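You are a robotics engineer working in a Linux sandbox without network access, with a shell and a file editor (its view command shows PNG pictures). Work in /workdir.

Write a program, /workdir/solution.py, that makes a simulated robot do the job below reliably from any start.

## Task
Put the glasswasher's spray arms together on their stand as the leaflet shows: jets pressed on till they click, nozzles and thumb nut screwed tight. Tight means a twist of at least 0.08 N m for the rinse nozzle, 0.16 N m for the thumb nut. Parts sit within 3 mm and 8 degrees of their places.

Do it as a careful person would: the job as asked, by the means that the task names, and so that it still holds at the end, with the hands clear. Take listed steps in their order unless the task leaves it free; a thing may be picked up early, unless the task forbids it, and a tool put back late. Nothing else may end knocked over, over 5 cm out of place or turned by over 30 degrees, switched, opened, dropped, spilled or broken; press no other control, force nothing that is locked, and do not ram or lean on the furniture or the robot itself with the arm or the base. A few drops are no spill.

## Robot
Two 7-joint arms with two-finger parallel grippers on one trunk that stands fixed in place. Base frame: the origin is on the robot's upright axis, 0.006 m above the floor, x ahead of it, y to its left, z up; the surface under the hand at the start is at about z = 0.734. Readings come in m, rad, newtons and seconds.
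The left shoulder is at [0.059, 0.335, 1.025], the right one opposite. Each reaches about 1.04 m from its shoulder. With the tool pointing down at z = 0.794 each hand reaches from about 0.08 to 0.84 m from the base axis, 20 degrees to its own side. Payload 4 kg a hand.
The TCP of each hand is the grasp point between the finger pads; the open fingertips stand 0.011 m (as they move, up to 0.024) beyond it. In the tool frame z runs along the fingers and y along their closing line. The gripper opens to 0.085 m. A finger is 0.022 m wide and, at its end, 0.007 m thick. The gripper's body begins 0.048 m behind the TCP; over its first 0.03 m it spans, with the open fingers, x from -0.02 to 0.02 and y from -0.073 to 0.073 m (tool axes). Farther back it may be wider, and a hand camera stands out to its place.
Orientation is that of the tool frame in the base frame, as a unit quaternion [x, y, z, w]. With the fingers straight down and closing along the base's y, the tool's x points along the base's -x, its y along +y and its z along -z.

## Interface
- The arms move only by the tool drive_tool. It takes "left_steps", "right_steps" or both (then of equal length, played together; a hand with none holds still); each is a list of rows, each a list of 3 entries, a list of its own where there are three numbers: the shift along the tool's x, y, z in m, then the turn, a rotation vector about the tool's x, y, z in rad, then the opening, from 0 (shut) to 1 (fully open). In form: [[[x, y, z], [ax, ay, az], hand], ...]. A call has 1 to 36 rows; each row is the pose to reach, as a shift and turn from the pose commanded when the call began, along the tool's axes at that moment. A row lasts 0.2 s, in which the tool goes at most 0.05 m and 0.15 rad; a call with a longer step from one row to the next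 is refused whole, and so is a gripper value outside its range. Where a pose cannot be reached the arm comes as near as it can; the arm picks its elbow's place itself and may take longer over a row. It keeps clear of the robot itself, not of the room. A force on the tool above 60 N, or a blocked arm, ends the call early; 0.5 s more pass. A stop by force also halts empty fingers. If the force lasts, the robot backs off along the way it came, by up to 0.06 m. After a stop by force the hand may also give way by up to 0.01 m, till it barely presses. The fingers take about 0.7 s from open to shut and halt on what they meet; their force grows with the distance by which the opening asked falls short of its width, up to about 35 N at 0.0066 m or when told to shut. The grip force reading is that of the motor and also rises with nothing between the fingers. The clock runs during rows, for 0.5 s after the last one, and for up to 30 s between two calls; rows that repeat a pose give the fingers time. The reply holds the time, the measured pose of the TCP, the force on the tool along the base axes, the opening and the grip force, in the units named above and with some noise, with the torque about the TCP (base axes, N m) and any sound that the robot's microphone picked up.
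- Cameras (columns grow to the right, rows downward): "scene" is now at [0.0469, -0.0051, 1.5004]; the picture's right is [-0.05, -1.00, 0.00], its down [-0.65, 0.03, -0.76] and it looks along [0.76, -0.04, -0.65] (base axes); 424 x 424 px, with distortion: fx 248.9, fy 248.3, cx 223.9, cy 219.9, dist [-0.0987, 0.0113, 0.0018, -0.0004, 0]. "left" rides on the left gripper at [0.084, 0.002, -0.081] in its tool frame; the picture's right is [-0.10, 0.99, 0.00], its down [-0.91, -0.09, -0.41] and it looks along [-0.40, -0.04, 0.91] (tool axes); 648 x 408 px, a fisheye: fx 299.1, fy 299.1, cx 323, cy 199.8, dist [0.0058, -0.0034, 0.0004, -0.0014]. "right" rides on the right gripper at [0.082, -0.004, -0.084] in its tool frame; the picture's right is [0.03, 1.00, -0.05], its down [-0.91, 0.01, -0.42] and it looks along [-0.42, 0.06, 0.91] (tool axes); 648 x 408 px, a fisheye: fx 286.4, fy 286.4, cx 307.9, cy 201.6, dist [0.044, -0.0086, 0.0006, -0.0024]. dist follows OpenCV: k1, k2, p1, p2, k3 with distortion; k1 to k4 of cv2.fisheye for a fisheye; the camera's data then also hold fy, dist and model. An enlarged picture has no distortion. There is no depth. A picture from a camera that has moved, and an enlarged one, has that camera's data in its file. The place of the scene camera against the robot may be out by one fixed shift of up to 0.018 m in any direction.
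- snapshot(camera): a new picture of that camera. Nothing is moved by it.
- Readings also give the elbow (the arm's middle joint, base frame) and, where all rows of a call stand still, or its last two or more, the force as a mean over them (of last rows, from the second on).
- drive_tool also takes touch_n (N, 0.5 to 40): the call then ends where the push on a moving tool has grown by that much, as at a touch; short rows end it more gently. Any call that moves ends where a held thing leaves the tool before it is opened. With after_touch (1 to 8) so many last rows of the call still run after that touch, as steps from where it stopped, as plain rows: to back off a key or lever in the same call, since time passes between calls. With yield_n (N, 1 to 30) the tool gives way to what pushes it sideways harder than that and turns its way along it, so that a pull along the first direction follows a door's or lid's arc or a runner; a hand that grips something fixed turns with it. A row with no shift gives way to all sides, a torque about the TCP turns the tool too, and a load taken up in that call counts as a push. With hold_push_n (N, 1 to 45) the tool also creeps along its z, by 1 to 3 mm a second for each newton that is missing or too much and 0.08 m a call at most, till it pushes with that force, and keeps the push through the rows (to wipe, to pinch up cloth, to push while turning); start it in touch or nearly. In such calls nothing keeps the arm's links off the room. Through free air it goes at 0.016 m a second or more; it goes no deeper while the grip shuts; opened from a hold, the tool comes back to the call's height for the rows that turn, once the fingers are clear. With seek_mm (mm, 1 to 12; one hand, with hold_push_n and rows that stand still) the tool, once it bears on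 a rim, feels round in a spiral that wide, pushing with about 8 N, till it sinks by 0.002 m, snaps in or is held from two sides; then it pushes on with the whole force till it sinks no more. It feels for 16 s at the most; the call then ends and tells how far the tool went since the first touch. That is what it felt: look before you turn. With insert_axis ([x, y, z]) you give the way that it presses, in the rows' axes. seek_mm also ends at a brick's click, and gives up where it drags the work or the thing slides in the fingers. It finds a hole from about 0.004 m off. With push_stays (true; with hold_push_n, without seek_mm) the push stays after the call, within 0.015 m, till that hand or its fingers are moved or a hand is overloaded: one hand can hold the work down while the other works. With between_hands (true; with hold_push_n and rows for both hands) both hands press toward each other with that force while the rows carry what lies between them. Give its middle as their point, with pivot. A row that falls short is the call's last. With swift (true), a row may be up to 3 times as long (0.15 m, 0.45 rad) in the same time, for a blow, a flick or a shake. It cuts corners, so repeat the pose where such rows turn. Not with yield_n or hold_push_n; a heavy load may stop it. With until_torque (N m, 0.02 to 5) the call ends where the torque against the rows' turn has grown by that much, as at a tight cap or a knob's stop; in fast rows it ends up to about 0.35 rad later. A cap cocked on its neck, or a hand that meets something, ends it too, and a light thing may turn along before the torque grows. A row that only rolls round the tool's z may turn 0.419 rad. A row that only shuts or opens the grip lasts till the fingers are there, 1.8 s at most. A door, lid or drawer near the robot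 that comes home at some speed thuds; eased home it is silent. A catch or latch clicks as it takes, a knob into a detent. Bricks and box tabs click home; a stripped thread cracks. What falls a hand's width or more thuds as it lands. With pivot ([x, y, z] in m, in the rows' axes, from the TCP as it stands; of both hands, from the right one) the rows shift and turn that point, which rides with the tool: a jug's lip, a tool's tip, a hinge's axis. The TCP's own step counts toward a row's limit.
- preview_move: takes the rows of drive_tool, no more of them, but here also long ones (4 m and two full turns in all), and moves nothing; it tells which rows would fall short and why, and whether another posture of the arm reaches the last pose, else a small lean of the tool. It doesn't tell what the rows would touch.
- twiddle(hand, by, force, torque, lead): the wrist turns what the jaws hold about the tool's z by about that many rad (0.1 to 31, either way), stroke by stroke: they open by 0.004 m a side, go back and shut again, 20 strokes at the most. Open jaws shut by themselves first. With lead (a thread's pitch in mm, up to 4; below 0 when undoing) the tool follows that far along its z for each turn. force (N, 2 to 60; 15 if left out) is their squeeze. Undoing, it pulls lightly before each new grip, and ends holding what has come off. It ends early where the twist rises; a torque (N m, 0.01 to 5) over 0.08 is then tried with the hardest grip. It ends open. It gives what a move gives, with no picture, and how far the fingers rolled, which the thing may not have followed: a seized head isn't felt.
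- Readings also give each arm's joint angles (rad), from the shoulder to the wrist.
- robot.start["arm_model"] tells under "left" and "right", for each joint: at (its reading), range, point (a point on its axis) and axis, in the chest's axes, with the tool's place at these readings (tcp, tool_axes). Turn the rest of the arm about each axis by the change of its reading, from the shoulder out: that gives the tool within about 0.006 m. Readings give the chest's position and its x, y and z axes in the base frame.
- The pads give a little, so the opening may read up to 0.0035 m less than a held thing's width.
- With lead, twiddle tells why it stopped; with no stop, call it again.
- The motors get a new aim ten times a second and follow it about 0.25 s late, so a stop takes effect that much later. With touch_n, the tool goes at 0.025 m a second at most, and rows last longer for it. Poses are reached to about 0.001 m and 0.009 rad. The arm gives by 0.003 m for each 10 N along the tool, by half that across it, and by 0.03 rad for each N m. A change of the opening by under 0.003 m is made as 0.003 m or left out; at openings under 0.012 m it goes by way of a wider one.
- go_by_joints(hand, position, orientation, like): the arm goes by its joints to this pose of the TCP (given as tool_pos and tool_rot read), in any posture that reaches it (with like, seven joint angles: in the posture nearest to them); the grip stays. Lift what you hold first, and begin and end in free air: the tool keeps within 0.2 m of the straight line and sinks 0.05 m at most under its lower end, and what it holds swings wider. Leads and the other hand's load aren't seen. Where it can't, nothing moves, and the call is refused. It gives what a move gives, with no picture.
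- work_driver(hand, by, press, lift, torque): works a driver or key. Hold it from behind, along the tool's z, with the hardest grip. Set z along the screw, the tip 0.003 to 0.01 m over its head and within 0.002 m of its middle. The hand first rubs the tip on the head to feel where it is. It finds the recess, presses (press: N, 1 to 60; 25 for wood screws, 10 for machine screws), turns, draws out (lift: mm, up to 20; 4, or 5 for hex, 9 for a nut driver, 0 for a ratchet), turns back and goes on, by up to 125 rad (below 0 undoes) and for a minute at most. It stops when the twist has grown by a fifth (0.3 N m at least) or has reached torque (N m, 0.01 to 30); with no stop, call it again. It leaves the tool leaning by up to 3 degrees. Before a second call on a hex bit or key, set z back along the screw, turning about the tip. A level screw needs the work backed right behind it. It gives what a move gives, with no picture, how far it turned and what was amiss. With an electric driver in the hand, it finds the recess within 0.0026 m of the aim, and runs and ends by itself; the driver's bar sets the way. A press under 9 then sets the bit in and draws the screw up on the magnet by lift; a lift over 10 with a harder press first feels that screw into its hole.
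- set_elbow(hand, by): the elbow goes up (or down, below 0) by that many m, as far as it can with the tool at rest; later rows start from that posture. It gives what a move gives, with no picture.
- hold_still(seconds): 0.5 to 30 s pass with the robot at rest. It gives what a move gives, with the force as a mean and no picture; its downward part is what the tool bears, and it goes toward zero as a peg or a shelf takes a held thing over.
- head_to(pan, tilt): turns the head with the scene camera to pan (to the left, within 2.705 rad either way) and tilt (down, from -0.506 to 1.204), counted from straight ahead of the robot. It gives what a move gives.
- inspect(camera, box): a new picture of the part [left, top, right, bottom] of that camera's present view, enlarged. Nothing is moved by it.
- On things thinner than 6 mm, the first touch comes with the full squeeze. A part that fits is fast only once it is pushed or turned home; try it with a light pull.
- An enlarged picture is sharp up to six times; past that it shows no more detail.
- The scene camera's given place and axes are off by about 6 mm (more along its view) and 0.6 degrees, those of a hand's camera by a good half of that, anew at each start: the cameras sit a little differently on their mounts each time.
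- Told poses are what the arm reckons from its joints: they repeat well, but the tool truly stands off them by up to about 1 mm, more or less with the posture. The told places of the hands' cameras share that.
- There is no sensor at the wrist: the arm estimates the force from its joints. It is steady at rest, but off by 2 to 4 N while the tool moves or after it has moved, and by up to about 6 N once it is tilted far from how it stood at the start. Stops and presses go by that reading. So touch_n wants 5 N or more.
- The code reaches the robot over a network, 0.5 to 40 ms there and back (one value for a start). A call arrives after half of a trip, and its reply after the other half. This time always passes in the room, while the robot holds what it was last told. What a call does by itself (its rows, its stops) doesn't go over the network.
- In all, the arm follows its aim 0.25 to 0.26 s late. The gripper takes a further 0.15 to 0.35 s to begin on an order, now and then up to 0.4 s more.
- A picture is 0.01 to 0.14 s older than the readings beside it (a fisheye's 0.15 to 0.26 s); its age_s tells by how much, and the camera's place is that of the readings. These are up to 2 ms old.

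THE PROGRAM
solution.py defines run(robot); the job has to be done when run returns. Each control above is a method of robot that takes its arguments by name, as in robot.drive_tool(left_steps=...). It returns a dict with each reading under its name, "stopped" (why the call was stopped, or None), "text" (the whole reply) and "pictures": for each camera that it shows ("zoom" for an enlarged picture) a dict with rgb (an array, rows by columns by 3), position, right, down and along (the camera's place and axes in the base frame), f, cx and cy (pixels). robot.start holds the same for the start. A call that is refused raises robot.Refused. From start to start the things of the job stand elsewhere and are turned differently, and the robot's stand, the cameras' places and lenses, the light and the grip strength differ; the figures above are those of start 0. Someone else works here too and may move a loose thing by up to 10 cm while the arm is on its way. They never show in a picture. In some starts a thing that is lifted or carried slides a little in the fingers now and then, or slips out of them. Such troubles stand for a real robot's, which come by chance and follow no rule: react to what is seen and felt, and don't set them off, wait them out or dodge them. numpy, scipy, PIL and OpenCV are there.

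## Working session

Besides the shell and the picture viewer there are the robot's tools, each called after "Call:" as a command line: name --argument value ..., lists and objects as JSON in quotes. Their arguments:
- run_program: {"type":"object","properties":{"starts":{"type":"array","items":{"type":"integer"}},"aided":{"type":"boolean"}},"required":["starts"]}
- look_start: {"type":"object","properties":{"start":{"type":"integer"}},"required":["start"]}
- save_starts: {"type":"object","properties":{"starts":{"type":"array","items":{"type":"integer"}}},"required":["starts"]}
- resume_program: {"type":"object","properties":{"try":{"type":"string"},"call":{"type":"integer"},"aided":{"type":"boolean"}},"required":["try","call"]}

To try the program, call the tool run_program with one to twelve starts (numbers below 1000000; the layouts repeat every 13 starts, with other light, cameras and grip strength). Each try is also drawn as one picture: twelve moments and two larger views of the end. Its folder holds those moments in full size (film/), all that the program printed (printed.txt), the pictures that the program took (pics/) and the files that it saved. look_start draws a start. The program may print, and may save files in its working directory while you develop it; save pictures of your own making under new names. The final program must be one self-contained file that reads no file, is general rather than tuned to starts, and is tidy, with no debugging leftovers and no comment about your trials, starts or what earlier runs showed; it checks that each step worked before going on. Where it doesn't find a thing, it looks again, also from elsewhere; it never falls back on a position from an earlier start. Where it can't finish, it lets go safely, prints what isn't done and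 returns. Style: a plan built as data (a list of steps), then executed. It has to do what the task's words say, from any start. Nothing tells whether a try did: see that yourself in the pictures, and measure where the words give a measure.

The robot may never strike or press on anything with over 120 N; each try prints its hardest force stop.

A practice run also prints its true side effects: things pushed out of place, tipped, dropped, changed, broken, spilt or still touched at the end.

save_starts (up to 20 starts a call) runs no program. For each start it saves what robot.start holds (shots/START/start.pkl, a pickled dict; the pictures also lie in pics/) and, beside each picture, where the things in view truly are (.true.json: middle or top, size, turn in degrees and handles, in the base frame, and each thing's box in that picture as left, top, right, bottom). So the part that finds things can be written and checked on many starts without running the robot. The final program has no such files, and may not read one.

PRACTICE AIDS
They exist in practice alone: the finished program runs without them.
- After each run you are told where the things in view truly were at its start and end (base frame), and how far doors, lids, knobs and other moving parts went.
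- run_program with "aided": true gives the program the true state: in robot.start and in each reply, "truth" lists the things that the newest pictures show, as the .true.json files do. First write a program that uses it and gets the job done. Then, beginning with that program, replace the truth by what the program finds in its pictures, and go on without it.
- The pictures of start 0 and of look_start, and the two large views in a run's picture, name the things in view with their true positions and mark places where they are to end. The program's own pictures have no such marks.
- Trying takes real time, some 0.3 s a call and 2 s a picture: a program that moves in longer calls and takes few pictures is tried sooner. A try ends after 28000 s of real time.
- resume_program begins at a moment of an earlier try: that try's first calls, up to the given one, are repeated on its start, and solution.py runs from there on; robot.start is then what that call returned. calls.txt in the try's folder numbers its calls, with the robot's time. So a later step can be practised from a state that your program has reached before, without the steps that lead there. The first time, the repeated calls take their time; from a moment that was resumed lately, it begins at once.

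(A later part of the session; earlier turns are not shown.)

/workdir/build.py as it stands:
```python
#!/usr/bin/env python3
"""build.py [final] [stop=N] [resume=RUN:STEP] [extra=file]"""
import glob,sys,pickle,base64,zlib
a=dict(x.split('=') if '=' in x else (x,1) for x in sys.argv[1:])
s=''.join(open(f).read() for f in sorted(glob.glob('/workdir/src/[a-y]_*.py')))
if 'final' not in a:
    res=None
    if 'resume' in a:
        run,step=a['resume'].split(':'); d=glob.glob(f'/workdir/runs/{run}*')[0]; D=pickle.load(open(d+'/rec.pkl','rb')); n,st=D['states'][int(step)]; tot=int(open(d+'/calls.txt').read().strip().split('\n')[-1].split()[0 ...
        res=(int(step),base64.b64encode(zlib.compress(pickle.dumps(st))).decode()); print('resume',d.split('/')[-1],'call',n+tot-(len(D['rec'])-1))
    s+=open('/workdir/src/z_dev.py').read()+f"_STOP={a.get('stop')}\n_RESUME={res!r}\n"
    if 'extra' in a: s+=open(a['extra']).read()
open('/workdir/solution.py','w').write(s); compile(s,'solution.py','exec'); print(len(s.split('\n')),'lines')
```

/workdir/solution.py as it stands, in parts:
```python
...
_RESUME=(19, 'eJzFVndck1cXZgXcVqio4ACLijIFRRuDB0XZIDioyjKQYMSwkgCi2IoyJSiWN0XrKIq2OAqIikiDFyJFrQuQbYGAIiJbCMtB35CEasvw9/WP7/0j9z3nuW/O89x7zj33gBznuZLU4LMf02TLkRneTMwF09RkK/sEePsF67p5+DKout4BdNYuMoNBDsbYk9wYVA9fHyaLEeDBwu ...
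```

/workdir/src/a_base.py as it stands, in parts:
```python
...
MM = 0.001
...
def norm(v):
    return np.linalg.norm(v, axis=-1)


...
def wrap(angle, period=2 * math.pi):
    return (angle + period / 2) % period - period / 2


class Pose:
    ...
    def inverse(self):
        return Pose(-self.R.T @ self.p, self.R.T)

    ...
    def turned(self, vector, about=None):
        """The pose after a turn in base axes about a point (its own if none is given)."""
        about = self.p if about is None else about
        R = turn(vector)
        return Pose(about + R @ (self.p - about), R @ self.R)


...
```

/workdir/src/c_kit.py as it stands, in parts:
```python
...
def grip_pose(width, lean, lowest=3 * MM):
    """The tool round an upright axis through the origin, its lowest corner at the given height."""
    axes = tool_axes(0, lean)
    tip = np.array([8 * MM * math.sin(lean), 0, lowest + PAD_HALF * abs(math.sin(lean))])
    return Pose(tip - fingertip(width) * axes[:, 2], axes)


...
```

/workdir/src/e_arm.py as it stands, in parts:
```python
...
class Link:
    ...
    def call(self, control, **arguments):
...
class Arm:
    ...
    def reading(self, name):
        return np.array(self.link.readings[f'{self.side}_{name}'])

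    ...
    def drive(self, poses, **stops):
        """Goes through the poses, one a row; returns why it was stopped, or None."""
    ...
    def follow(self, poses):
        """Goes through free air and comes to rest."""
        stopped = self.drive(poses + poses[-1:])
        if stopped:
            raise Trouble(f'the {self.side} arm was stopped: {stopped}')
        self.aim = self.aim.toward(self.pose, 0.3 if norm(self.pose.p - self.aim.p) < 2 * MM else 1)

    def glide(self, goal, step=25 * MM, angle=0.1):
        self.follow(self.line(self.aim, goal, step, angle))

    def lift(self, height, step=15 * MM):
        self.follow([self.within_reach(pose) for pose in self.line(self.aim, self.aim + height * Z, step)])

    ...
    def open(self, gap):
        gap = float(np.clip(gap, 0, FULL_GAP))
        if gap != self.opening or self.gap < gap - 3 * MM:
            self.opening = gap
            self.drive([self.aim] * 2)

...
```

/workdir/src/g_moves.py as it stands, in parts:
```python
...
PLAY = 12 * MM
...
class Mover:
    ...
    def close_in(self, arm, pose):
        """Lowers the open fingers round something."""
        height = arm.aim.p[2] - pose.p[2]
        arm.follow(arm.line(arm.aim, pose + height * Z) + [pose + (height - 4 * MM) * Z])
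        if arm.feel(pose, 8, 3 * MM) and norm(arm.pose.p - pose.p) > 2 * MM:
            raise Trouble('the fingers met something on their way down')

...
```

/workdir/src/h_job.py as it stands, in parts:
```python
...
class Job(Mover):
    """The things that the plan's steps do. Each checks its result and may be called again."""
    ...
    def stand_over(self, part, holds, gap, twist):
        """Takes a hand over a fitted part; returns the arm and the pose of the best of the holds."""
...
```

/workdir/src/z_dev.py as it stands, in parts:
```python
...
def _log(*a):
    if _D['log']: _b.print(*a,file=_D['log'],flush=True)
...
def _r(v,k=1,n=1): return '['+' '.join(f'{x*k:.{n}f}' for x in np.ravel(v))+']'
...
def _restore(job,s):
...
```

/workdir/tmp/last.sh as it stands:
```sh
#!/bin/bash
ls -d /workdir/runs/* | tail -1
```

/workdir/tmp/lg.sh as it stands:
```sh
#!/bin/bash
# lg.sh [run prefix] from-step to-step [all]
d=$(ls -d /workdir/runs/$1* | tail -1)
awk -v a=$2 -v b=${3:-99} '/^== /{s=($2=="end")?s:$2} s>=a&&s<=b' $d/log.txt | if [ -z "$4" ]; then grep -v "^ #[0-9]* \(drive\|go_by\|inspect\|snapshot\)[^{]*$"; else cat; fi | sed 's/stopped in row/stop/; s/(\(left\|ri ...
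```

```bash
cd /workdir; tmp/lg.sh 0 4 29 all | grep -v "search\|inspect" | sed "s/{'by[^}]*}//" | cut -c1-170
```

```text
== 19 screw the thumb nut tight (call 2, t 0, cpu 1, wall 2)
 #3 drive r n=2 t=989 p=[599.0 -94.3 948.0] F=[-0 -0 2] gap=42.1 q3=0.02 q4=1.31 q7=-0.1 
 #4 drive r n=2 t=990 p=[599.1 -94.1 954.5] F=[-0 -0 2] gap=42.1 q3=0.02 q4=1.30 q7=-0.1 
 #5 go_by r n=0 t=994 p=[561.2 -153.2 954.1] F=[0 0 1] gap=42.1 q3=0.10 q4=1.33 q7=0.9 
 #6 drive r n=6 t=996 p=[561.1 -153.1 919.4] F=[0 -0 1] gap=42.1 q3=0.09 q4=1.39 q7=0.9 
 track [600.8 -92.9 734.0] 109.1 stand err[-1.2 0.1 0.5] yaw 0.1 tilt 0.0/0; rel -4.2 wash arm err[-0.7 0.7 1.4] yaw -0.1 tilt 0.2/0; rel -89.5 rinse arm err[-0.7 -0.1 0.
 #8 drive r n=8 t=998 p=[600.6 -92.7 929.3] F=[-1 -0 0] gap=42.1 q3=0.12 q4=1.12 q7=0.8 
 track [600.9 -93.0 733.9] 108.8 stand err[-1.1 -0.0 0.4] yaw -0.2 tilt 0.0/0; rel -3.9 wash arm err[-0.5 0.7 1.5] yaw -0.1 tilt 0.3/0; rel -89.2 rinse arm err[-1.1 0.3 0
 sight [601.1 -93.1 896.0] moved [0.2 -0.1 -0.0]
 #10 drive r n=2 t=1001 p=[600.5 -92.8 929.4] F=[-1 -0 0] gap=48.1 q3=0.12 q4=1.12 q7=0.8 
 #11 drive r n=4 t=1002 p=[601.2 -92.7 924.5] F=[-1 -0 0] gap=48.1 q3=0.12 q4=1.12 q7=0.8 
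 #12 drive r n=3 t=1003 p=[601.1 -92.9 920.9] F=[-0 -1 1] gap=48.1 q3=0.12 q4=1.13 q7=0.8 
 #13 drive r n=7 t=1005 p=[601.1 -93.7 900.9] F=[1 -0 2] gap=48.1 q3=0.12 q4=1.15 q7=0.8 {'touch_n': 8} 
 #14 twidd r n=0 t=1029 p=[601.9 -92.5 900.3] F=[1 -1 1] gap=51.6 q3=0.61 q4=1.16 q7=-2.1  {'fingers rolled': 6.283, 'strokes': 3} 
 #15 drive r n=25 t=1035 p=[601.5 -91.9 900.7] F=[-0 -1 2] gap=51.6 q3=-0.14 q4=1.15 q7=0.7 
 #16 drive r n=2 t=1036 p=[601.2 -93.3 900.3] F=[-0 -1 2] gap=51.6 q3=-0.15 q4=1.15 q7=0.7 
 #17 twidd r n=0 t=1059 p=[601.2 -93.3 899.2] F=[0 -0 1] gap=52.1 q3=0.52 q4=1.17 q7=-2.1  {'fingers rolled': 6.283, 'strokes': 3} 
 #18 drive r n=25 t=1064 p=[601.2 -93.4 899.2] F=[0 0 2] gap=51.6 q3=-0.24 q4=1.15 q7=0.6 
 #19 drive r n=2 t=1065 p=[601.0 -93.0 899.1] F=[0 1 2] gap=51.6 q3=-0.24 q4=1.16 q7=0.6 
 #20 twidd r n=0 t=1089 p=[601.8 -93.0 898.3] F=[-0 0 0] gap=51.6 q3=0.49 q4=1.17 q7=-2.1  {'fingers rolled': 6.283, 'strokes': 3} 
 #21 drive r n=25 t=1094 p=[601.5 -93.8 898.8] F=[-0 -1 2] gap=51.6 q3=-0.25 q4=1.15 q7=0.6 
 #22 drive r n=2 t=1095 p=[601.5 -93.7 897.6] F=[0 -0 1] gap=51.6 q3=-0.26 q4=1.15 q7=0.6 
 #23 twidd r n=0 t=1119 p=[601.8 -92.7 896.8] F=[-0 -1 2] gap=51.6 q3=0.48 q4=1.17 q7=-2.2  {'fingers rolled': 6.283, 'strokes': 3} 
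 #24 drive r n=25 t=1124 p=[601.8 -92.4 897.3] F=[-2 -1 1] gap=52.1 q3=-0.26 q4=1.15 q7=0.6 
 #25 drive r n=2 t=1126 p=[600.9 -92.3 896.4] F=[-2 -0 2] gap=51.6 q3=-0.26 q4=1.16 q7=0.6 
 #26 twidd r n=0 t=1149 p=[602.6 -93.1 894.7] F=[-0 0 2] gap=51.6 q3=0.48 q4=1.17 q7=-2.2  {'fingers rolled': 6.283, 'strokes': 3} 
 #27 drive r n=25 t=1155 p=[602.2 -93.3 894.6] F=[1 -0 1] gap=51.6 q3=-0.27 q4=1.15 q7=0.6 
 #28 drive r n=2 t=1156 p=[601.0 -93.0 895.0] F=[0 -1 1] gap=51.6 q3=-0.27 q4=1.15 q7=0.6 
 #29 twidd r n=0 t=1179 p=[601.5 -92.7 894.3] F=[-1 0 3] gap=51.6 q3=0.47 q4=1.17 q7=-2.2  {'fingers rolled': 6.283, 'strokes': 3} 
 #30 drive r n=25 t=1184 p=[601.4 -92.5 894.0] F=[-1 -0 2] gap=51.6 q3=-0.27 q4=1.15 q7=0.6 
 #31 drive r n=2 t=1185 p=[601.5 -93.4 894.1] F=[-1 -0 2] gap=51.6 q3=-0.27 q4=1.15 q7=0.6 
 #32 twidd r n=0 t=1200 p=[601.4 -93.1 894.2] F=[-0 0 1] gap=52.1 q3=0.03 q4=1.16 q7=-0.5  {'fingers rolled': 1.204, 'strokes': 3} t
 #33 drive r n=11 t=1202 p=[601.2 -92.9 894.2] F=[-1 -1 2] gap=52.1 q3=-0.27 q4=1.16 q7=0.6 
 #34 drive r n=2 t=1203 p=[601.2 -92.9 894.6] F=[-1 -1 2] gap=52.1 q3=-0.27 q4=1.16 q7=0.6 
 #35 twidd r n=0 t=1216 p=[601.3 -93.2 894.4] F=[1 1 1] gap=53.7 q3=-0.25 q4=1.15 q7=0.6  {'fingers rolled': 0.017, 'strokes': 2} th
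 #36 drive r n=3 t=1217 p=[601.3 -93.0 894.6] F=[1 1 2] gap=53.7 q3=-0.27 q4=1.15 q7=0.6 
 #37 drive r n=2 t=1218 p=[601.5 -93.0 893.6] F=[1 0 2] gap=53.7 q3=-0.27 q4=1.15 q7=0.6 
 #38 drive r n=2 t=1219 p=[601.5 -93.0 893.5] F=[1 1 2] gap=48.9 q3=-0.27 q4=1.15 q7=0.6 
 #39 drive r n=7 t=1221 p=[601.6 -93.3 935.8] F=[0 -1 1] gap=48.9 q3=-0.28 q4=1.08 q7=0.6 
 #40 drive r n=2 t=1222 p=[601.6 -93.3 935.8] F=[0 -1 1] gap=85.3 q3=-0.27 q4=1.08 q7=0.6 
 #41 drive r n=6 t=1224 p=[563.1 -93.1 953.7] F=[0 0 2] gap=85.3 q3=-0.29 q4=1.22 q7=0.6 
 track [601.0 -93.0 733.8] 108.6 stand err[-1.0 -0.0 0.4] yaw -0.4 tilt 0.0/0; rel -3.7 wash arm err[-0.6 0.6 0.9] yaw -0.1 tilt 0.3/0; rel -89.1 rinse arm err[-0.8 0.1 0
 heights_on [-0.9]nut err[-1.0 -0.0 0.8] tilt 0.0/0
== 20 slide the stand back (call 42, t 1224, cpu 4, wall 359)
 #43 drive l n=2 t=1227 p=[359.4 315.3 1033.9] F=[-1 0 -2] gap=41.3 q3=0.06 q4=1.90 q7=0.0 
 #44 go_by r n=0 t=1229 p=[359.2 -345.3 1034.0] F=[0 0 2] gap=85.3 q3=0.07 q4=1.90 q7=0.0 
 #45 go_by l n=0 t=1232 p=[587.5 -44.2 953.7] F=[0 0 -2] gap=41.3 q3=0.11 q4=1.15 q7=0.9 
 #46 drive l n=6 t=1234 p=[588.0 -43.6 917.1] F=[-1 0 -2] gap=41.3 q3=0.10 q4=1.21 q7=1.0 
 track [602.1 -94.4 733.9] 107.5 stand err[0.1 -1.4 0.4] yaw -1.5 tilt 0.0/0; rel -2.8 wash arm err[0.5 -0.7 1.7] yaw -0.3 tilt 0.1/0; rel -88.0 rinse arm err[0.2 -1.5 0.
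 #48 drive l n=3 t=1236 p=[589.4 -44.4 912.8] F=[1 0 -2] gap=41.3 q3=0.09 q4=1.21 q7=1.0 
 #49 drive l n=36 t=1244 p=[589.2 -44.2 805.0] F=[0 -0 -1] gap=41.3 q3=0.06 q4=1.32 q7=1.1 {'touch_n': 8} 
 #50 drive l n=1 t=1244 p=[589.2 -44.7 801.9] F=[-1 0 -1] gap=41.3 q3=0.06 q4=1.32 q7=1.1 {'touch_n': 8} 
 #51 drive l n=2 t=1246 p=[589.3 -44.6 802.8] F=[-1 -0 -1] gap=30.8 q3=0.06 q4=1.32 q7=1.1 
 #52 drive l n=33 t=1253 p=[697.4 -27.4 802.4] F=[-12 -3 2] gap=31.3 q3=0.06 q4=0.79 q7=1.1 
 #53 drive l n=1 t=1253 p=[697.4 -27.3 802.5] F=[-3 -1 -1] gap=31.3 q3=0.06 q4=0.78 q7=1.1 
 #54 drive l n=2 t=1255 p=[699.4 -25.3 802.6] F=[-0 1 -1] gap=41.3 q3=0.07 q4=0.80 q7=1.1 
 #55 drive l n=13 t=1258 p=[698.4 -25.9 917.4] F=[0 0 -2] gap=41.3 q3=0.07 q4=0.63 q7=1.0 
 #56 drive l n=3 t=1259 p=[698.9 -25.9 953.4] F=[1 1 -1] gap=41.3 q3=0.07 q4=0.52 q7=1.0 
 #57 go_by l n=0 t=1262 p=[663.4 -39.9 986.2] F=[0 0 -2] gap=41.3 q3=0.16 q4=0.77 q7=0.1 
 #58 drive l n=4 t=1264 p=[663.6 -39.8 986.0] F=[-0 0 -2] gap=41.3 q3=0.16 q4=0.77 q7=0.1 
 #59 drive l n=2 t=1265 p=[663.6 -39.8 986.1] F=[-0 0 -2] gap=84.8 q3=0.16 q4=0.77 q7=0.1 
 candidates None r=27 0.48 0.11 0.10 0.10 0.10
 find_stand stand err[0.5 0.3 0.2] yaw -0.3 tilt 0.0/0
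 track [707.5 -77.7 733.7] 129.7 stand err[0.5 0.3 0.2] yaw -0.3 tilt 0.0/0; rel -28.3 wash arm err[0.7 0.1 1.1] yaw -0.6 tilt 0.1/0; rel 66.1 rinse arm err[0.1 0.3 0.1] 
== 21 set the arms as the leaflet shows (call 60, t 1265, cpu 9, wall 422)
 #61 drive l n=2 t=1272 p=[663.6 -39.8 986.0] F=[-0 0 -2] gap=40.8 q3=0.16 q4=0.77 q7=0.1 
 #62 go_by l n=0 t=1275 p=[688.4 20.7 954.0] F=[0 1 -1] gap=40.8 q3=0.09 q4=0.51 q7=1.0 
 #63 drive l n=10 t=1278 p=[687.8 20.5 852.0] F=[1 1 -1] gap=40.8 q3=0.11 q4=0.76 q7=1.0 
 track [707.6 -77.9 733.9] 129.6 stand err[0.6 0.1 0.5] yaw -0.4 tilt 0.0/0; rel -28.3 wash arm err[0.7 0.4 0.4] yaw -0.6 tilt 0.5/0; rel 66.1 rinse arm err[0.4 -0.2 0.7]
 #65 drive l n=3 t=1279 p=[687.6 21.5 847.3] F=[1 -0 -1] gap=40.8 q3=0.11 q4=0.76 q7=1.1 
 #66 drive l n=16 t=1283 p=[688.0 21.2 800.6] F=[-0 -0 -1] gap=40.8 q3=0.09 q4=0.81 q7=1.1 {'touch_n': 8} 
 #67 drive l n=2 t=1284 p=[688.0 21.2 801.4] F=[0 -0 -1] gap=28.9 q3=0.10 q4=0.81 q7=1.1 
 #68 drive l n=13 t=1288 p=[643.6 -0.0 801.4] F=[2 -1 -1] gap=28.9 q3=0.22 q4=1.09 q7=0.6 
 #69 drive l n=1 t=1288 p=[643.6 0.1 801.4] F=[2 -1 -1] gap=28.9 q3=0.22 q4=1.09 q7=0.6 
 #70 drive l n=2 t=1290 p=[643.6 0.2 801.4] F=[1 0 -1] gap=40.8 q3=0.22 q4=1.09 q7=0.6 
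 #71 drive l n=7 t=1292 p=[643.2 -0.2 851.8] F=[0 0 -1] gap=40.8 q3=0.26 q4=1.04 q7=0.6 
 #72 drive l n=13 t=1295 p=[653.6 -47.2 986.0] F=[1 -0 -2] gap=40.8 q3=0.35 q4=0.81 q7=0.1 
 #73 drive l n=2 t=1296 p=[653.5 -47.1 986.1] F=[1 -0 -2] gap=85.3 q3=0.35 q4=0.81 q7=0.1 
 track [707.7 -78.3 733.7] 129.7 stand err[0.7 -0.3 0.3] yaw -0.3 tilt 0.0/0; rel -0.5 wash arm err[0.4 -0.1 1.0] yaw 0.2 tilt 0.2/0; rel -86.1 rinse arm err[0.4 -0.6 0.2
 #75 drive r n=2 t=1300 p=[359.6 -345.1 1033.9] F=[0 1 1] gap=25.7 q3=0.07 q4=1.90 q7=0.0 
 #76 go_by l n=0 t=1303 p=[359.1 315.1 1033.9] F=[1 1 -0] gap=85.3 q3=0.20 q4=1.90 q7=0.0 
 #77 go_by r n=0 t=1307 p=[673.3 -110.1 953.4] F=[1 -0 0] gap=25.7 q3=0.14 q4=0.68 q7=0.5 
 #78 drive r n=7 t=1309 p=[673.3 -110.7 901.7] F=[0 -1 1] gap=25.7 q3=0.13 q4=0.80 q7=0.5 
 track [706.5 -77.5 733.9] 130.7 stand err[-0.5 0.5 0.5] yaw 0.7 tilt 0.0/0; rel -1.3 wash arm err[0.0 0.9 1.5] yaw 0.4 tilt 0.3/0; rel -87.1 rinse arm err[-0.1 0.3 0.1] 
 #80 drive r n=3 t=1311 p=[672.8 -109.9 897.5] F=[-0 -0 1] gap=25.7 q3=0.12 q4=0.81 q7=0.5 
 #81 drive r n=14 t=1314 p=[672.6 -109.9 855.6] F=[0 0 2] gap=25.7 q3=0.11 q4=0.88 q7=0.5 {'touch_n': 8} 
 #82 drive r n=2 t=1316 p=[673.4 -110.3 856.3] F=[0 -0 3] gap=14.9 q3=0.11 q4=0.88 q7=0.5 
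 #83 drive r n=5 t=1317 p=[671.0 -107.9 856.4] F=[-0 0 1] gap=14.9 q3=0.12 q4=0.89 q7=0.4 
 #84 drive r n=1 t=1318 p=[671.0 -107.9 856.4] F=[-1 -0 1] gap=14.9 q3=0.12 q4=0.89 q7=0.4 
 #85 drive r n=2 t=1319 p=[671.0 -107.9 856.4] F=[-0 -1 1] gap=26.5 q3=0.12 q4=0.89 q7=0.4 
 #86 drive r n=6 t=1321 p=[671.1 -108.0 901.6] F=[-0 -1 2] gap=26.5 q3=0.12 q4=0.82 q7=0.4 
 #87 drive r n=11 t=1324 p=[649.4 -102.3 981.5] F=[-1 0 2] gap=26.5 q3=0.18 q4=1.19 q7=0.1 
 #88 drive r n=2 t=1325 p=[649.1 -102.4 981.4] F=[-1 -2 1] gap=84.8 q3=0.18 q4=1.20 q7=0.1 
 track [706.6 -77.3 733.7] 129.1 stand err[-0.4 0.7 0.3] yaw -0.9 tilt 0.0/0; rel 0.2 wash arm err[-0.0 0.9 1.1] yaw 0.3 tilt 0.1/0; rel -89.4 rinse arm err[-1.0 0.5 0.2]
 #90 go_by r n=0 t=1328 p=[359.4 -344.7 1033.7] F=[0 0 2] gap=84.8 q3=0.19 q4=1.90 q7=0.0 
!! The spray arms are assembled.
== end (call 90, t 1328, cpu 13, wall 496)
```

```bash
cd /workdir
cat > tmp/x.py <<'E'
def _run(robot):
    job=Job(robot); _restore(job,_pk.loads(_zl.decompress(_b64.b64decode(_RESUME[1])))); b=job.bench
    part=b.fitted['nozzle 1']; width=2*part.kind.radius
    arm,pose=job.stand_over(part,[grip_pose(width,0.5,4*MM)],width+PLAY,0.75)
    job.close_in(arm,pose)
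    axis=pose@grip_pose(width,0.5,4*MM).inverse.p
    def st(tag):
        r=job.link.readings; T=r['truth']
        nz=min((t for t in T if t['name']=='rinse nozzle'),key=lambda t:norm(np.array(t['centre'])-axis)); ra=[t for t in T if t['name']=='rinse arm'][0]
        _log('X',tag,'T',_r(arm.reading('ft_torque'),1,2),'F',_r(arm.reading('contact_force'),1,1),'hand %.0f'%np.degrees(wrap(pose.yaw-arm.pose.yaw)),'noz',(nz['yaw']-ra['yaw'])%360,_r(nz['centre'],1000,0),nz['tilt'],'arm',ra['yaw'],'gap %.1f'%(arm.gap*1000),str(r['stopped'] or '')[:60],r.get('heard') or '')
    done=0
    def at(a): return pose.turned(-a*Z,axis)+-min((done+a)/2/math.pi*MM,3*MM)*Z
    for k in range(18):
        arm.open(0)
        s=arm.drive([at(a) for a in np.linspace(0,1.5,13)[1:]],until_torque=0.2); st(f'turn{k}')
        a=wrap(pose.yaw-arm.pose.yaw)
        if s and done>15: break
        arm.open(width+8*MM); 
        back=[at(x) for x in np.linspace(a,0,12)]; done+=a
        arm.follow(back)
    for i in range(2): job.link.call('hold_still',seconds=1); st('still')
    for i in range(1,8):
        arm.drive([at(a+0.05*i)]*4); st(f'more{i}')
    for i in range(2): job.link.call('hold_still',seconds=1); st('still')
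    arm.open(width+8*MM); st('open')
    for i in range(2): job.link.call('hold_still',seconds=1); st('still')
E
./build.py resume=023:15 extra=tmp/x.py
```

```text
resume 023_start0 call 348
1800 lines
```

Call:
resume_program --try "023_start0" --call 348 --aided true

```text
start 0: the program ran to its end; ended at 817 s after 88 calls; force stops 0; side effects: the hand isn't clear of spray rinse arm; picture: runs/025_start0/film.png
truly, at the start (base frame, m): spindle stand middle [0.729, -0.067, 0.806], turned -69.0 degrees; bearing bush middle [0.573, -0.329, 0.745], turned -89.0 degrees; wash arm middle [0.743, 0.354, 0.752], turned -10.0 degrees; spacer sleeve middle [0.744, -0.363, 0.754], turned 157.0 degrees; rinse arm middle [0.677, -0.484, 0.749], turned -16.0 degrees; bearing bush middle [0.548, -0.384, 0.745], turned 11.0 degrees; wash jet middle [0.791, 0.259, 0.747], turned 75.0 degrees; wash jet middle [0.689, 0.273, 0.747], turned -137.0 degrees; wash jet middle [0.675, 0.203, 0.747], turned 87.0 degrees; wash jet middle [0.776, 0.178, 0.747], turned 176.0 degrees; rinse nozzle middle [0.655, -0.345, 0.749], turned 145.0 degrees; rinse nozzle middle [0.632, -0.388, 0.749], turned -6.0 degrees; thumb nut middle [0.718, -0.422, 0.748], turned -159.0 degrees; parts tray middle [0.673, -0.405, 0.741], turned -95.0 degrees; parts tray middle [0.736, 0.269, 0.741], turned -93.0 degrees
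truly, at the end (base frame, m): spindle stand middle [0.602, -0.093, 0.806], turned -71.0 degrees; wash arm middle [0.602, -0.094, 0.785], turned -75.0 degrees; spacer sleeve middle [0.602, -0.093, 0.812], turned 174.0 degrees; rinse arm middle [0.601, -0.093, 0.84], turned 19.0 degrees; bearing bush middle [0.548, -0.384, 0.745], turned 11.0 degrees; wash jet middle [0.569, 0.03, 0.801], turned 7.0 degrees; wash jet middle [0.584, -0.027, 0.801], turned -144.0 degrees; wash jet middle [0.62, -0.161, 0.801], turned 41.0 degrees; wash jet middle [0.635, -0.217, 0.801], turned 112.0 degrees; rinse nozzle middle [0.697, -0.059, 0.855], turned -20.0 degrees; rinse nozzle middle [0.506, -0.127, 0.858], turned 18.0 degrees; thumb nut middle [0.718, -0.422, 0.748], turned -159.0 degrees; parts tray middle [0.736, 0.269, 0.741], turned -93.0 degrees; parts tray middle [0.673, -0.405, 0.741], turned -95.0 degrees; glasswasher arm set leaflet middle [1.012, -0.305, 0.866], turned -102.0 degrees
CRASH
```

```bash
cd /workdir; grep "^X\|^==\|Error\|Trouble" $(tmp/last.sh)/log.txt
```

```text
X turn0 T [0.27 0.04 0.00] F [-0.4 -2.1 1.2] hand 30 noz 84.0 [697 -59 859] 1 arm 20.0 gap 21.9 stopped in row 5 (right hand): the torque grew by the amount 
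X turn1 T [0.00 0.12 -0.03] F [-0.4 -0.3 2.8] hand 15 noz 70.0 [697 -58 858] 0 arm 20.0 gap 21.9 stopped in row 3 (right hand): the torque grew by the amount 
X turn2 T [0.08 -0.01 -0.09] F [-0.4 -1.0 1.6] hand 54 noz 15.0 [697 -58 859] 1 arm 21.0 gap 21.9 stopped in row 9 (right hand): the torque grew by the amount 
X turn3 T [0.30 -0.02 0.04] F [-0.7 -0.8 3.0] hand 86 noz 291.0 [697 -60 858] 0 arm 19.0 gap 21.6  
X turn4 T [0.06 -0.06 -0.01] F [-1.3 -1.9 1.7] hand 49 noz 243.0 [697 -60 857] 0 arm 19.0 gap 21.9 stopped in row 8 (right hand): the torque grew by the amount 
X turn5 T [0.04 -0.19 -0.05] F [-0.9 -0.4 2.4] hand 36 noz 207.0 [696 -58 857] 0 arm 20.0 gap 22.4 stopped in row 7 (right hand): the torque grew by the amount 
X turn6 T [0.03 0.04 0.10] F [-1.2 -0.3 3.3] hand 86 noz 120.0 [697 -59 857] 1 arm 20.0 gap 21.9  
X turn7 T [0.13 0.00 0.04] F [-0.4 -0.8 2.0] hand 43 noz 77.0 [697 -59 857] 0 arm 20.0 gap 22.4 stopped in row 7 (right hand): the torque grew by the amount 
X turn8 T [0.26 -0.21 0.02] F [-0.1 -1.2 2.7] hand 86 noz 351.0 [696 -58 857] 0 arm 20.0 gap 21.6  
X turn9 T [0.21 -0.14 -0.04] F [-2.1 0.1 2.0] hand 50 noz 301.0 [696 -59 856] 0 arm 20.0 gap 21.9 stopped in row 8 (right hand): the torque grew by the amount 
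X turn10 T [-0.05 0.10 0.00] F [-0.8 0.0 4.0] hand 21 noz 280.0 [696 -59 857] 0 arm 20.0 gap 22.4 stopped in row 4 (right hand): the torque grew by the amount 
X turn11 T [0.05 0.22 0.21] F [-0.3 -2.1 2.2] hand 39 noz 242.0 [697 -60 856] 0 arm 19.0 gap 21.9 stopped in row 6 (right hand): the torque grew by the amount 
X turn12 T [0.43 -0.02 0.08] F [-0.4 -1.7 2.6] hand 86 noz 156.0 [696 -58 856] 0 arm 20.0 gap 22.4  
X turn13 T [-0.10 -0.19 -0.06] F [-0.5 -0.3 2.0] hand 39 noz 117.0 [696 -58 855] 0 arm 20.0 gap 22.4 stopped in row 7 (right hand): the torque grew by the amount 
X turn14 T [-0.16 0.26 0.11] F [0.9 -0.6 3.6] hand 18 noz 98.0 [697 -59 855] 1 arm 20.0 gap 21.9 stopped in row 4 (right hand): the torque grew by the amount 
X turn15 T [-0.17 -0.12 -0.08] F [-0.1 0.2 2.9] hand 6 noz 93.0 [696 -59 856] 0 arm 20.0 gap 21.9 stopped in row 3 (right hand): the torque grew by the amount 
X turn16 T [-0.02 -0.02 0.10] F [-0.6 -1.2 3.5] hand 86 noz 7.0 [696 -59 856] 0 arm 20.0 gap 22.4  
X turn17 T [0.27 -0.20 0.21] F [-1.9 -2.9 2.6] hand 46 noz 320.0 [697 -59 855] 1 arm 20.0 gap 22.4 stopped in row 8 (right hand): the torque grew by the amount 
X still T [-0.08 0.23 -0.05] F [-0.1 -0.5 3.2] hand 0 noz 321.0 [697 -59 855] 0 arm 19.0 gap 30.8  
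X still T [-0.08 0.23 -0.04] F [-0.2 -0.5 3.2] hand 0 noz 321.0 [697 -59 855] 0 arm 19.0 gap 30.8  
    raise Trouble(f'{control} was refused: {refusal}') from refusal
<run_path>.Trouble: drive_tool was refused: row 1 steps farther than a row can; nothing moved
== end (call 88, t 817, cpu 3, wall 242)
```

```bash
cd /workdir && python3 - <<'E'
s=open('tmp/x.py').read()
s=s[:s.index('    for k in range(18):')]+'''    for k in range(16):
        arm.open(0.951*width-1.8*MM); st(f'shut{k} {arm.reading("gripper_force")}') if k>10 else 0
        s=arm.drive([at(a) for a in np.linspace(0,1.5,12)[1:]]+[at(1.5)]); st(f'turn{k}')
        arm.open(width+8*MM); st('open')
        back=[at(x) for x in np.linspace(1.5,0,12)]; done+=1.5
        arm.drive(back[1:])
'''
open('tmp/x.py','w').write(s)
E
./build.py resume=023:15 extra=tmp/x.py
```

```text
resume 023_start0 call 348
1792 lines
```

Call:
resume_program --try "023_start0" --call 348 --aided true

```text
start 0: the program ran to its end; ended at 801 s after 77 calls; force stops 0; side effects: the hand isn't clear of spray rinse arm; picture: runs/026_start0/film.png
truly, at the start (base frame, m): spindle stand middle [0.729, -0.067, 0.806], turned -69.0 degrees; bearing bush middle [0.573, -0.329, 0.745], turned -89.0 degrees; wash arm middle [0.743, 0.354, 0.752], turned -10.0 degrees; spacer sleeve middle [0.744, -0.363, 0.754], turned 157.0 degrees; rinse arm middle [0.677, -0.484, 0.749], turned -16.0 degrees; bearing bush middle [0.548, -0.384, 0.745], turned 11.0 degrees; wash jet middle [0.791, 0.259, 0.747], turned 75.0 degrees; wash jet middle [0.689, 0.273, 0.747], turned -137.0 degrees; wash jet middle [0.675, 0.203, 0.747], turned 87.0 degrees; wash jet middle [0.776, 0.178, 0.747], turned 176.0 degrees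; rinse nozzle middle [0.655, -0.345, 0.749], turned 145.0 degrees; rinse nozzle middle [0.632, -0.388, 0.749], turned -6.0 degrees; thumb nut middle [0.718, -0.422, 0.748], turned -159.0 degrees; parts tray middle [0.673, -0.405, 0.741], turned -95.0 degrees; parts tray middle [0.736, 0.269, 0.741], turned -93.0 degrees
truly, at the end (base frame, m): spindle stand middle [0.602, -0.093, 0.806], turned -71.0 degrees; wash arm middle [0.602, -0.094, 0.785], turned -75.0 degrees; spacer sleeve middle [0.602, -0.093, 0.812], turned 168.0 degrees; rinse arm middle [0.602, -0.093, 0.84], turned 19.0 degrees; bearing bush middle [0.548, -0.384, 0.745], turned 11.0 degrees; wash jet middle [0.569, 0.03, 0.801], turned 7.0 degrees; wash jet middle [0.584, -0.027, 0.801], turned -144.0 degrees; wash jet middle [0.62, -0.16, 0.801], turned 41.0 degrees; wash jet middle [0.635, -0.217, 0.801], turned 112.0 degrees; rinse nozzle middle [0.697, -0.059, 0.854], turned 118.0 degrees; rinse nozzle middle [0.506, -0.126, 0.858], turned 17.0 degrees; thumb nut middle [0.718, -0.422, 0.748], turned -159.0 degrees; parts tray middle [0.736, 0.269, 0.741], turned -93.0 degrees; parts tray middle [0.673, -0.405, 0.741], turned -95.0 degrees; glasswasher arm set leaflet middle [1.012, -0.305, 0.866], turned -102.0 degrees
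```

```bash
cd /workdir; grep "^X\|^==\|Error\|Trouble" $(tmp/last.sh)/log.txt
```

```text
X turn0 T [0.18 0.16 0.10] F [1.1 -0.8 3.0] hand 86 noz 28.0 [696 -59 858] 0 arm 20.0 gap 21.9  
X open T [0.24 -0.05 0.19] F [-0.4 -1.2 1.6] hand 86 noz 28.0 [696 -59 858] 0 arm 20.0 gap 30.0  
X turn1 T [0.20 -0.07 0.02] F [0.5 -0.1 3.6] hand 86 noz 302.0 [696 -58 858] 0 arm 20.0 gap 22.4  
X open T [0.14 -0.01 -0.12] F [-0.8 -0.5 1.6] hand 86 noz 302.0 [696 -58 858] 0 arm 20.0 gap 30.0  
X turn2 T [0.27 0.06 0.07] F [-0.1 -1.7 3.6] hand 86 noz 215.0 [697 -59 857] 1 arm 20.0 gap 22.4  
X open T [0.18 -0.15 0.04] F [-0.8 -1.3 1.9] hand 86 noz 215.0 [697 -59 858] 0 arm 20.0 gap 30.0  
X turn3 T [0.17 0.01 0.13] F [-0.3 -0.1 1.8] hand 86 noz 129.0 [696 -59 857] 0 arm 20.0 gap 22.4  
X open T [0.26 0.10 0.01] F [-0.9 -1.2 1.1] hand 86 noz 129.0 [696 -59 857] 0 arm 20.0 gap 30.0  
X turn4 T [0.07 -0.13 0.05] F [-2.0 -0.5 2.1] hand 86 noz 44.0 [697 -61 857] 0 arm 19.0 gap 21.9  
X open T [0.08 -0.17 0.15] F [-2.2 -0.5 1.9] hand 86 noz 43.0 [697 -60 857] 0 arm 19.0 gap 30.0  
X turn5 T [0.20 -0.15 0.10] F [0.0 -0.5 2.3] hand 86 noz 318.0 [696 -59 856] 0 arm 20.0 gap 21.9  
X open T [0.13 -0.11 0.09] F [-1.7 -1.0 1.5] hand 86 noz 318.0 [696 -59 856] 0 arm 20.0 gap 30.8  
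X turn6 T [0.06 0.00 0.04] F [0.8 -0.1 2.8] hand 86 noz 231.0 [696 -59 856] 0 arm 20.0 gap 21.6  
X open T [-0.04 -0.05 0.10] F [-0.8 -0.6 1.0] hand 86 noz 231.0 [696 -59 856] 0 arm 20.0 gap 30.8  
X turn7 T [-0.01 -0.12 -0.05] F [-0.5 -0.8 2.7] hand 86 noz 145.0 [696 -59 855] 1 arm 20.0 gap 21.9  
X open T [0.12 -0.04 0.08] F [-0.4 -1.1 1.4] hand 86 noz 145.0 [697 -60 856] 0 arm 19.0 gap 30.8  
X turn8 T [0.22 -0.14 -0.04] F [-0.2 -0.7 3.1] hand 86 noz 58.0 [696 -59 856] 0 arm 20.0 gap 21.9  
X open T [0.25 -0.19 -0.03] F [-1.0 -1.0 2.0] hand 86 noz 58.0 [696 -59 856] 0 arm 20.0 gap 30.8  
X turn9 T [0.41 -0.11 0.08] F [-0.9 -2.0 2.7] hand 86 noz 332.0 [697 -59 855] 0 arm 20.0 gap 22.4  
X open T [0.43 -0.19 0.12] F [-1.4 -2.1 1.1] hand 86 noz 332.0 [697 -59 855] 0 arm 20.0 gap 30.0  
X turn10 T [0.20 -0.21 0.08] F [-1.2 -0.4 1.5] hand 86 noz 245.0 [696 -59 855] 0 arm 20.0 gap 22.4  
X open T [0.19 -0.18 0.08] F [-1.9 -0.9 1.2] hand 86 noz 245.0 [696 -59 855] 0 arm 20.0 gap 30.0  
X shut11 20.3 T [-0.09 0.13 -0.14] F [0.6 0.1 2.4] hand -0 noz 246.0 [697 -60 855] 0 arm 19.0 gap 22.4  
X turn11 T [0.26 -0.04 -0.05] F [-0.2 -1.1 3.1] hand 86 noz 159.0 [697 -60 854] 0 arm 20.0 gap 22.4  
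X open T [0.30 -0.13 0.12] F [-1.4 -1.7 1.0] hand 86 noz 160.0 [696 -60 855] 0 arm 19.0 gap 30.0  
X shut12 20.3 T [-0.21 -0.10 -0.18] F [-0.8 -0.3 2.3] hand -0 noz 160.0 [697 -60 855] 0 arm 19.0 gap 21.9  
X turn12 T [0.31 -0.02 0.24] F [-1.3 -3.0 1.4] hand 86 noz 99.0 [697 -59 854] 0 arm 19.0 gap 22.4  
X open T [0.40 -0.16 0.18] F [-1.0 -2.2 0.7] hand 86 noz 99.0 [697 -59 854] 0 arm 19.0 gap 30.0  
X shut13 20.4 T [-0.19 -0.01 -0.03] F [0.1 0.6 3.2] hand -1 noz 99.0 [697 -59 854] 0 arm 19.0 gap 21.9  
X turn13 T [0.43 -0.10 0.06] F [-0.8 -2.6 2.6] hand 86 noz 99.0 [697 -60 854] 0 arm 19.0 gap 22.4  
X open T [0.40 -0.13 0.09] F [-1.5 -1.8 1.4] hand 86 noz 99.0 [697 -60 854] 0 arm 19.0 gap 30.0  
X shut14 21.0 T [-0.19 -0.03 -0.26] F [-0.1 0.7 2.4] hand -0 noz 99.0 [697 -60 854] 0 arm 19.0 gap 21.9  
X turn14 T [0.30 -0.17 0.22] F [0.4 -2.7 2.9] hand 85 noz 99.0 [697 -60 854] 0 arm 19.0 gap 22.4  
X open T [0.47 -0.14 0.24] F [-1.2 -1.8 1.2] hand 86 noz 98.0 [697 -59 854] 0 arm 20.0 gap 30.0  
X shut15 20.1 T [-0.10 0.22 0.07] F [0.1 0.2 3.0] hand 0 noz 99.0 [697 -60 855] 0 arm 19.0 gap 21.9  
X turn15 T [0.10 0.10 0.01] F [-0.2 -2.6 1.8] hand 86 noz 98.0 [697 -60 854] 0 arm 19.0 gap 22.4  
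X open T [0.17 0.12 -0.03] F [-0.6 -0.8 1.8] hand 86 noz 99.0 [697 -59 854] 0 arm 19.0 gap 30.0  
== end (call 77, t 801, cpu 3, wall 242)
```

```bash
cd /workdir && cat > tmp/x.py <<'E'
def _run(robot):
    job=Job(robot); _restore(job,_pk.loads(_zl.decompress(_b64.b64decode(_RESUME[1])))); b=job.bench
    for name,tn,par,n,A,pitch,trav in (('thumb nut','thumb nut','spindle stand',17,2.4,1.3,8),('nozzle 1','rinse nozzle','rinse arm',0,1.5,1,0)):
        part=b.fitted[name]; width=2*part.kind.radius
        arm,pose=job.stand_over(part,[grip_pose(width,0.4,4*MM)],width+PLAY,A/2)
        job.close_in(arm,pose)
        axis=pose@grip_pose(width,0.4,4*MM).inverse.p
        def st(tag):
            r=job.link.readings; T=r['truth']
            nz=min((t for t in T if t['name']==tn),key=lambda t:norm(np.array(t['centre'])-axis)); ra=[t for t in T if t['name']==par][0]
            _log('X',tag,'Tz %.2f'%arm.reading('ft_torque')[2],'F',_r(arm.reading('contact_force'),1,1),'hand %.0f'%np.degrees(wrap(pose.yaw-arm.pose.yaw)),'part',(nz['yaw']-ra['yaw'])%360,_r(nz['centre'],1000,0),nz['tilt'],'par',ra['yaw'],'gap %.1f'%(arm.gap*1000),arm.reading("gripper_force"),str(r['stopped'] or '')[:16],r.get('heard') or '')
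        done=0
        def at(a): return pose.turned(-a*Z,axis)+-min((done+a)/2/math.pi*MM*pitch,trav*MM)*Z
        for k in range(n):
            arm.open(0.951*width-1.8*MM)
            s=arm.drive([at(a) for a in np.linspace(0,A,18)[1:]]+[at(A)]); st(f'turn{k}') if k>11 or k<2 else 0
            arm.open(width+8*MM)
            back=[at(x) for x in np.linspace(A,0,18)]; done+=A
            arm.drive(back[1:])
        for under in (1.8,4,20,20):
            arm.open(0.951*width-under*MM)
            arm.drive([at(a) for a in np.linspace(0,0.7,7)[1:]]); st(f'under{under}')
            arm.open(width+8*MM); st('open')
            arm.drive([at(x) for x in np.linspace(.7,0,7)][1:])
        for i in range(8):
            arm.open(0); sg=1
            arm.drive([at(a) for a in (.04,.08,.12,.16)],until_torque=0.25 if n else 0.18); st('proof')
            arm.open(width+8*MM); arm.glide(at(0))
        st('end'); arm.lift(.04)
E
./build.py resume=023:19 extra=tmp/x.py
```

```text
resume 023_start0 call 429
1803 lines
```

Call:
resume_program --try "023_start0" --call 429 --aided true

```text
start 0: the program ran to its end; ended at 1338 s after 188 calls; force stops 0; side effects: none; picture: runs/027_start0/film.png
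truly, at the start (base frame, m): spindle stand middle [0.729, -0.067, 0.806], turned -69.0 degrees; bearing bush middle [0.573, -0.329, 0.745], turned -89.0 degrees; wash arm middle [0.743, 0.354, 0.752], turned -10.0 degrees; spacer sleeve middle [0.744, -0.363, 0.754], turned 157.0 degrees; rinse arm middle [0.677, -0.484, 0.749], turned -16.0 degrees; bearing bush middle [0.548, -0.384, 0.745], turned 11.0 degrees; wash jet middle [0.791, 0.259, 0.747], turned 75.0 degrees; wash jet middle [0.689, 0.273, 0.747], turned -137.0 degrees; wash jet middle [0.675, 0.203, 0.747], turned 87.0 degrees; wash jet middle [0.776, 0.178, 0.747], turned 176.0 degrees; rinse nozzle middle [0.655, -0.345, 0.749], turned 145.0 degrees; rinse nozzle middle [0.632, -0.388, 0.749], turned -6.0 degrees; thumb nut middle [0.718, -0.422, 0.748], turned -159.0 degrees; parts tray middle [0.673, -0.405, 0.741], turned -95.0 degrees; parts tray middle [0.736, 0.269, 0.741], turned -93.0 degrees
truly, at the end (base frame, m): spindle stand middle [0.602, -0.093, 0.806], turned -71.0 degrees; wash arm middle [0.602, -0.094, 0.785], turned -75.0 degrees; spacer sleeve middle [0.601, -0.093, 0.812], turned 173.0 degrees; rinse arm middle [0.601, -0.093, 0.84], turned 19.0 degrees; wash jet middle [0.569, 0.03, 0.801], turned 7.0 degrees; wash jet middle [0.584, -0.027, 0.801], turned -144.0 degrees; wash jet middle [0.62, -0.161, 0.801], turned 41.0 degrees; wash jet middle [0.635, -0.217, 0.801], turned 112.0 degrees; rinse nozzle middle [0.697, -0.06, 0.854], turned 118.0 degrees; rinse nozzle middle [0.506, -0.127, 0.854], turned -1.0 degrees; thumb nut middle [0.602, -0.093, 0.876], turned 159.0 degrees; parts tray middle [0.736, 0.269, 0.741], turned -93.0 degrees; parts tray middle [0.673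, -0.405, 0.741], turned -95.0 degrees; glasswasher arm set leaflet middle [1.012, -0.305, 0.866], turned -102.0 degrees
```

```bash
cd /workdir; grep "^X\|^==\|Error\|Trouble" $(tmp/last.sh)/log.txt
```

```text
X turn0 Tz -0.03 F [0.2 -0.3 0.0] hand 138 part 161.0 [602 -93 884] 0 par -71.0 gap 35.9 20.8  
X turn1 Tz 0.02 F [0.0 -1.1 0.8] hand 137 part 24.0 [602 -93 884] 0 par -71.0 gap 35.6 19.9  
X turn12 Tz 0.08 F [3.7 -2.0 0.4] hand 138 part 311.0 [602 -93 878] 0 par -71.0 gap 35.9 20.1  
X turn13 Tz -0.01 F [1.2 -0.2 2.4] hand 138 part 173.0 [602 -93 878] 0 par -71.0 gap 35.6 20.3  
X turn14 Tz 0.01 F [0.9 -0.2 4.9] hand 137 part 36.0 [602 -93 877] 0 par -71.0 gap 35.6 20.2  
X turn15 Tz 0.13 F [3.2 -0.4 1.5] hand 137 part 259.0 [602 -93 877] 0 par -71.0 gap 35.9 20.0  
X turn16 Tz 0.11 F [-0.8 1.3 3.7] hand 137 part 230.0 [602 -93 876] 0 par -71.0 gap 35.9 18.9  
X under1.8 Tz 0.14 F [1.8 -0.5 2.1] hand 39 part 230.0 [602 -93 876] 0 par -71.0 gap 35.9 20.8  
X open Tz -0.14 F [-0.6 0.2 1.9] hand 40 part 230.0 [602 -93 876] 0 par -71.0 gap 44.8 0.1  
X under4 Tz 0.25 F [2.0 0.1 2.2] hand 40 part 230.0 [602 -93 876] 0 par -71.0 gap 35.9 19.9  
X open Tz -0.25 F [-1.5 1.1 2.1] hand 40 part 230.0 [602 -93 876] 0 par -71.0 gap 44.8 0.0  
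X under20 Tz 0.60 F [4.3 0.5 3.3] hand 39 part 230.0 [602 -93 876] 0 par -71.0 gap 35.9 34.9  
X open Tz -0.17 F [0.0 0.5 3.3] hand 39 part 230.0 [602 -93 876] 0 par -71.0 gap 44.3 0.0  
X under20 Tz 0.90 F [3.6 -1.5 2.8] hand 38 part 230.0 [602 -93 876] 0 par -71.0 gap 35.9 35.0  
X open Tz -0.14 F [1.4 -0.1 3.6] hand 40 part 230.0 [602 -93 876] 0 par -71.0 gap 44.3 0.0  
X proof Tz -0.22 F [2.1 0.4 2.2] hand 0 part 230.0 [602 -93 876] 0 par -71.0 gap 35.1 34.7 stopped in row 2 
X proof Tz -0.41 F [1.0 0.5 1.7] hand 0 part 230.0 [602 -93 876] 0 par -71.0 gap 35.1 34.4 stopped in row 2 
X proof Tz -0.21 F [1.6 0.9 1.5] hand 0 part 230.0 [602 -93 876] 0 par -71.0 gap 35.1 35.2 stopped in row 2 
X proof Tz -0.24 F [0.7 0.0 1.9] hand 0 part 230.0 [602 -93 876] 0 par -71.0 gap 35.1 34.3 stopped in row 2 
X proof Tz -0.32 F [0.7 0.7 1.1] hand 0 part 230.0 [602 -93 876] 0 par -71.0 gap 35.1 34.8 stopped in row 2 
X proof Tz -0.15 F [-0.3 0.7 1.1] hand -0 part 230.0 [602 -93 876] 0 par -71.0 gap 35.1 34.4 stopped in row 2 
X proof Tz -0.16 F [-0.4 1.1 1.5] hand 0 part 230.0 [602 -93 876] 0 par -71.0 gap 35.1 34.2 stopped in row 2 
X proof Tz -0.13 F [-0.4 0.3 1.5] hand 0 part 230.0 [602 -93 876] 0 par -71.0 gap 35.1 34.8 stopped in row 2 
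X end Tz -0.09 F [-0.3 0.3 1.5] hand 0 part 230.0 [602 -93 876] 0 par -71.0 gap 44.3 0.1  
X under1.8 Tz 0.19 F [-0.2 -3.4 1.8] hand 40 part 98.0 [697 -59 854] 0 par 20.0 gap 21.6 19.4  
X open Tz -0.16 F [-0.4 -1.3 2.0] hand 40 part 99.0 [696 -58 854] 0 par 20.0 gap 30.8 0.1  
X under4 Tz -0.03 F [-1.1 -2.3 1.8] hand 40 part 99.0 [697 -60 854] 0 par 19.0 gap 21.6 19.5  
X open Tz -0.07 F [-1.8 -0.4 2.1] hand 40 part 98.0 [697 -59 854] 0 par 20.0 gap 30.8 0.1  
X under20 Tz 0.22 F [-0.2 -4.5 1.8] hand 40 part 99.0 [697 -61 855] 0 par 18.0 gap 21.6 34.9  
X open Tz 0.15 F [-2.0 -2.1 1.1] hand 40 part 99.0 [697 -60 854] 0 par 19.0 gap 30.5 0.0  
X under20 Tz 0.08 F [-0.4 -2.6 2.8] hand 40 part 98.0 [697 -61 854] 1 par 19.0 gap 21.6 35.2  
X open Tz -0.03 F [-0.9 -0.6 2.5] hand 40 part 98.0 [697 -61 854] 0 par 19.0 gap 30.5 0.0  
X proof Tz -0.10 F [-0.1 -0.3 2.1] hand 5 part 99.0 [696 -58 854] 0 par 20.0 gap 21.9 34.8 stopped in row 3 
X proof Tz -0.22 F [-1.0 1.6 3.4] hand 2 part 100.0 [697 -60 854] 0 par 19.0 gap 21.9 34.3 stopped in row 3 
X proof Tz 0.13 F [2.1 -1.5 1.8] hand 9 part 99.0 [697 -61 854] 0 par 18.0 gap 21.6 34.8  
X proof Tz 0.01 F [0.9 0.2 3.3] hand 4 part 99.0 [697 -60 855] 0 par 19.0 gap 21.9 34.7 stopped in row 3 
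X proof Tz -0.23 F [-0.4 1.1 3.1] hand 2 part 99.0 [697 -59 854] 0 par 20.0 gap 21.9 34.9 stopped in row 3 
X proof Tz 0.07 F [0.5 -1.2 2.6] hand 9 part 98.0 [697 -61 855] 0 par 19.0 gap 21.6 34.7 stopped in row 4 
X proof Tz -0.07 F [2.1 -1.1 2.3] hand 9 part 99.0 [697 -61 855] 0 par 18.0 gap 21.6 34.4  
X proof Tz -0.32 F [-0.2 -0.5 2.0] hand 4 part 98.0 [697 -59 854] 0 par 20.0 gap 21.9 34.2 stopped in row 3 
X end Tz -0.16 F [-0.7 0.1 1.2] hand 0 part 99.0 [697 -60 854] 0 par 19.0 gap 30.8 0.0  
== end (call 188, t 1338, cpu 5, wall 535)
```

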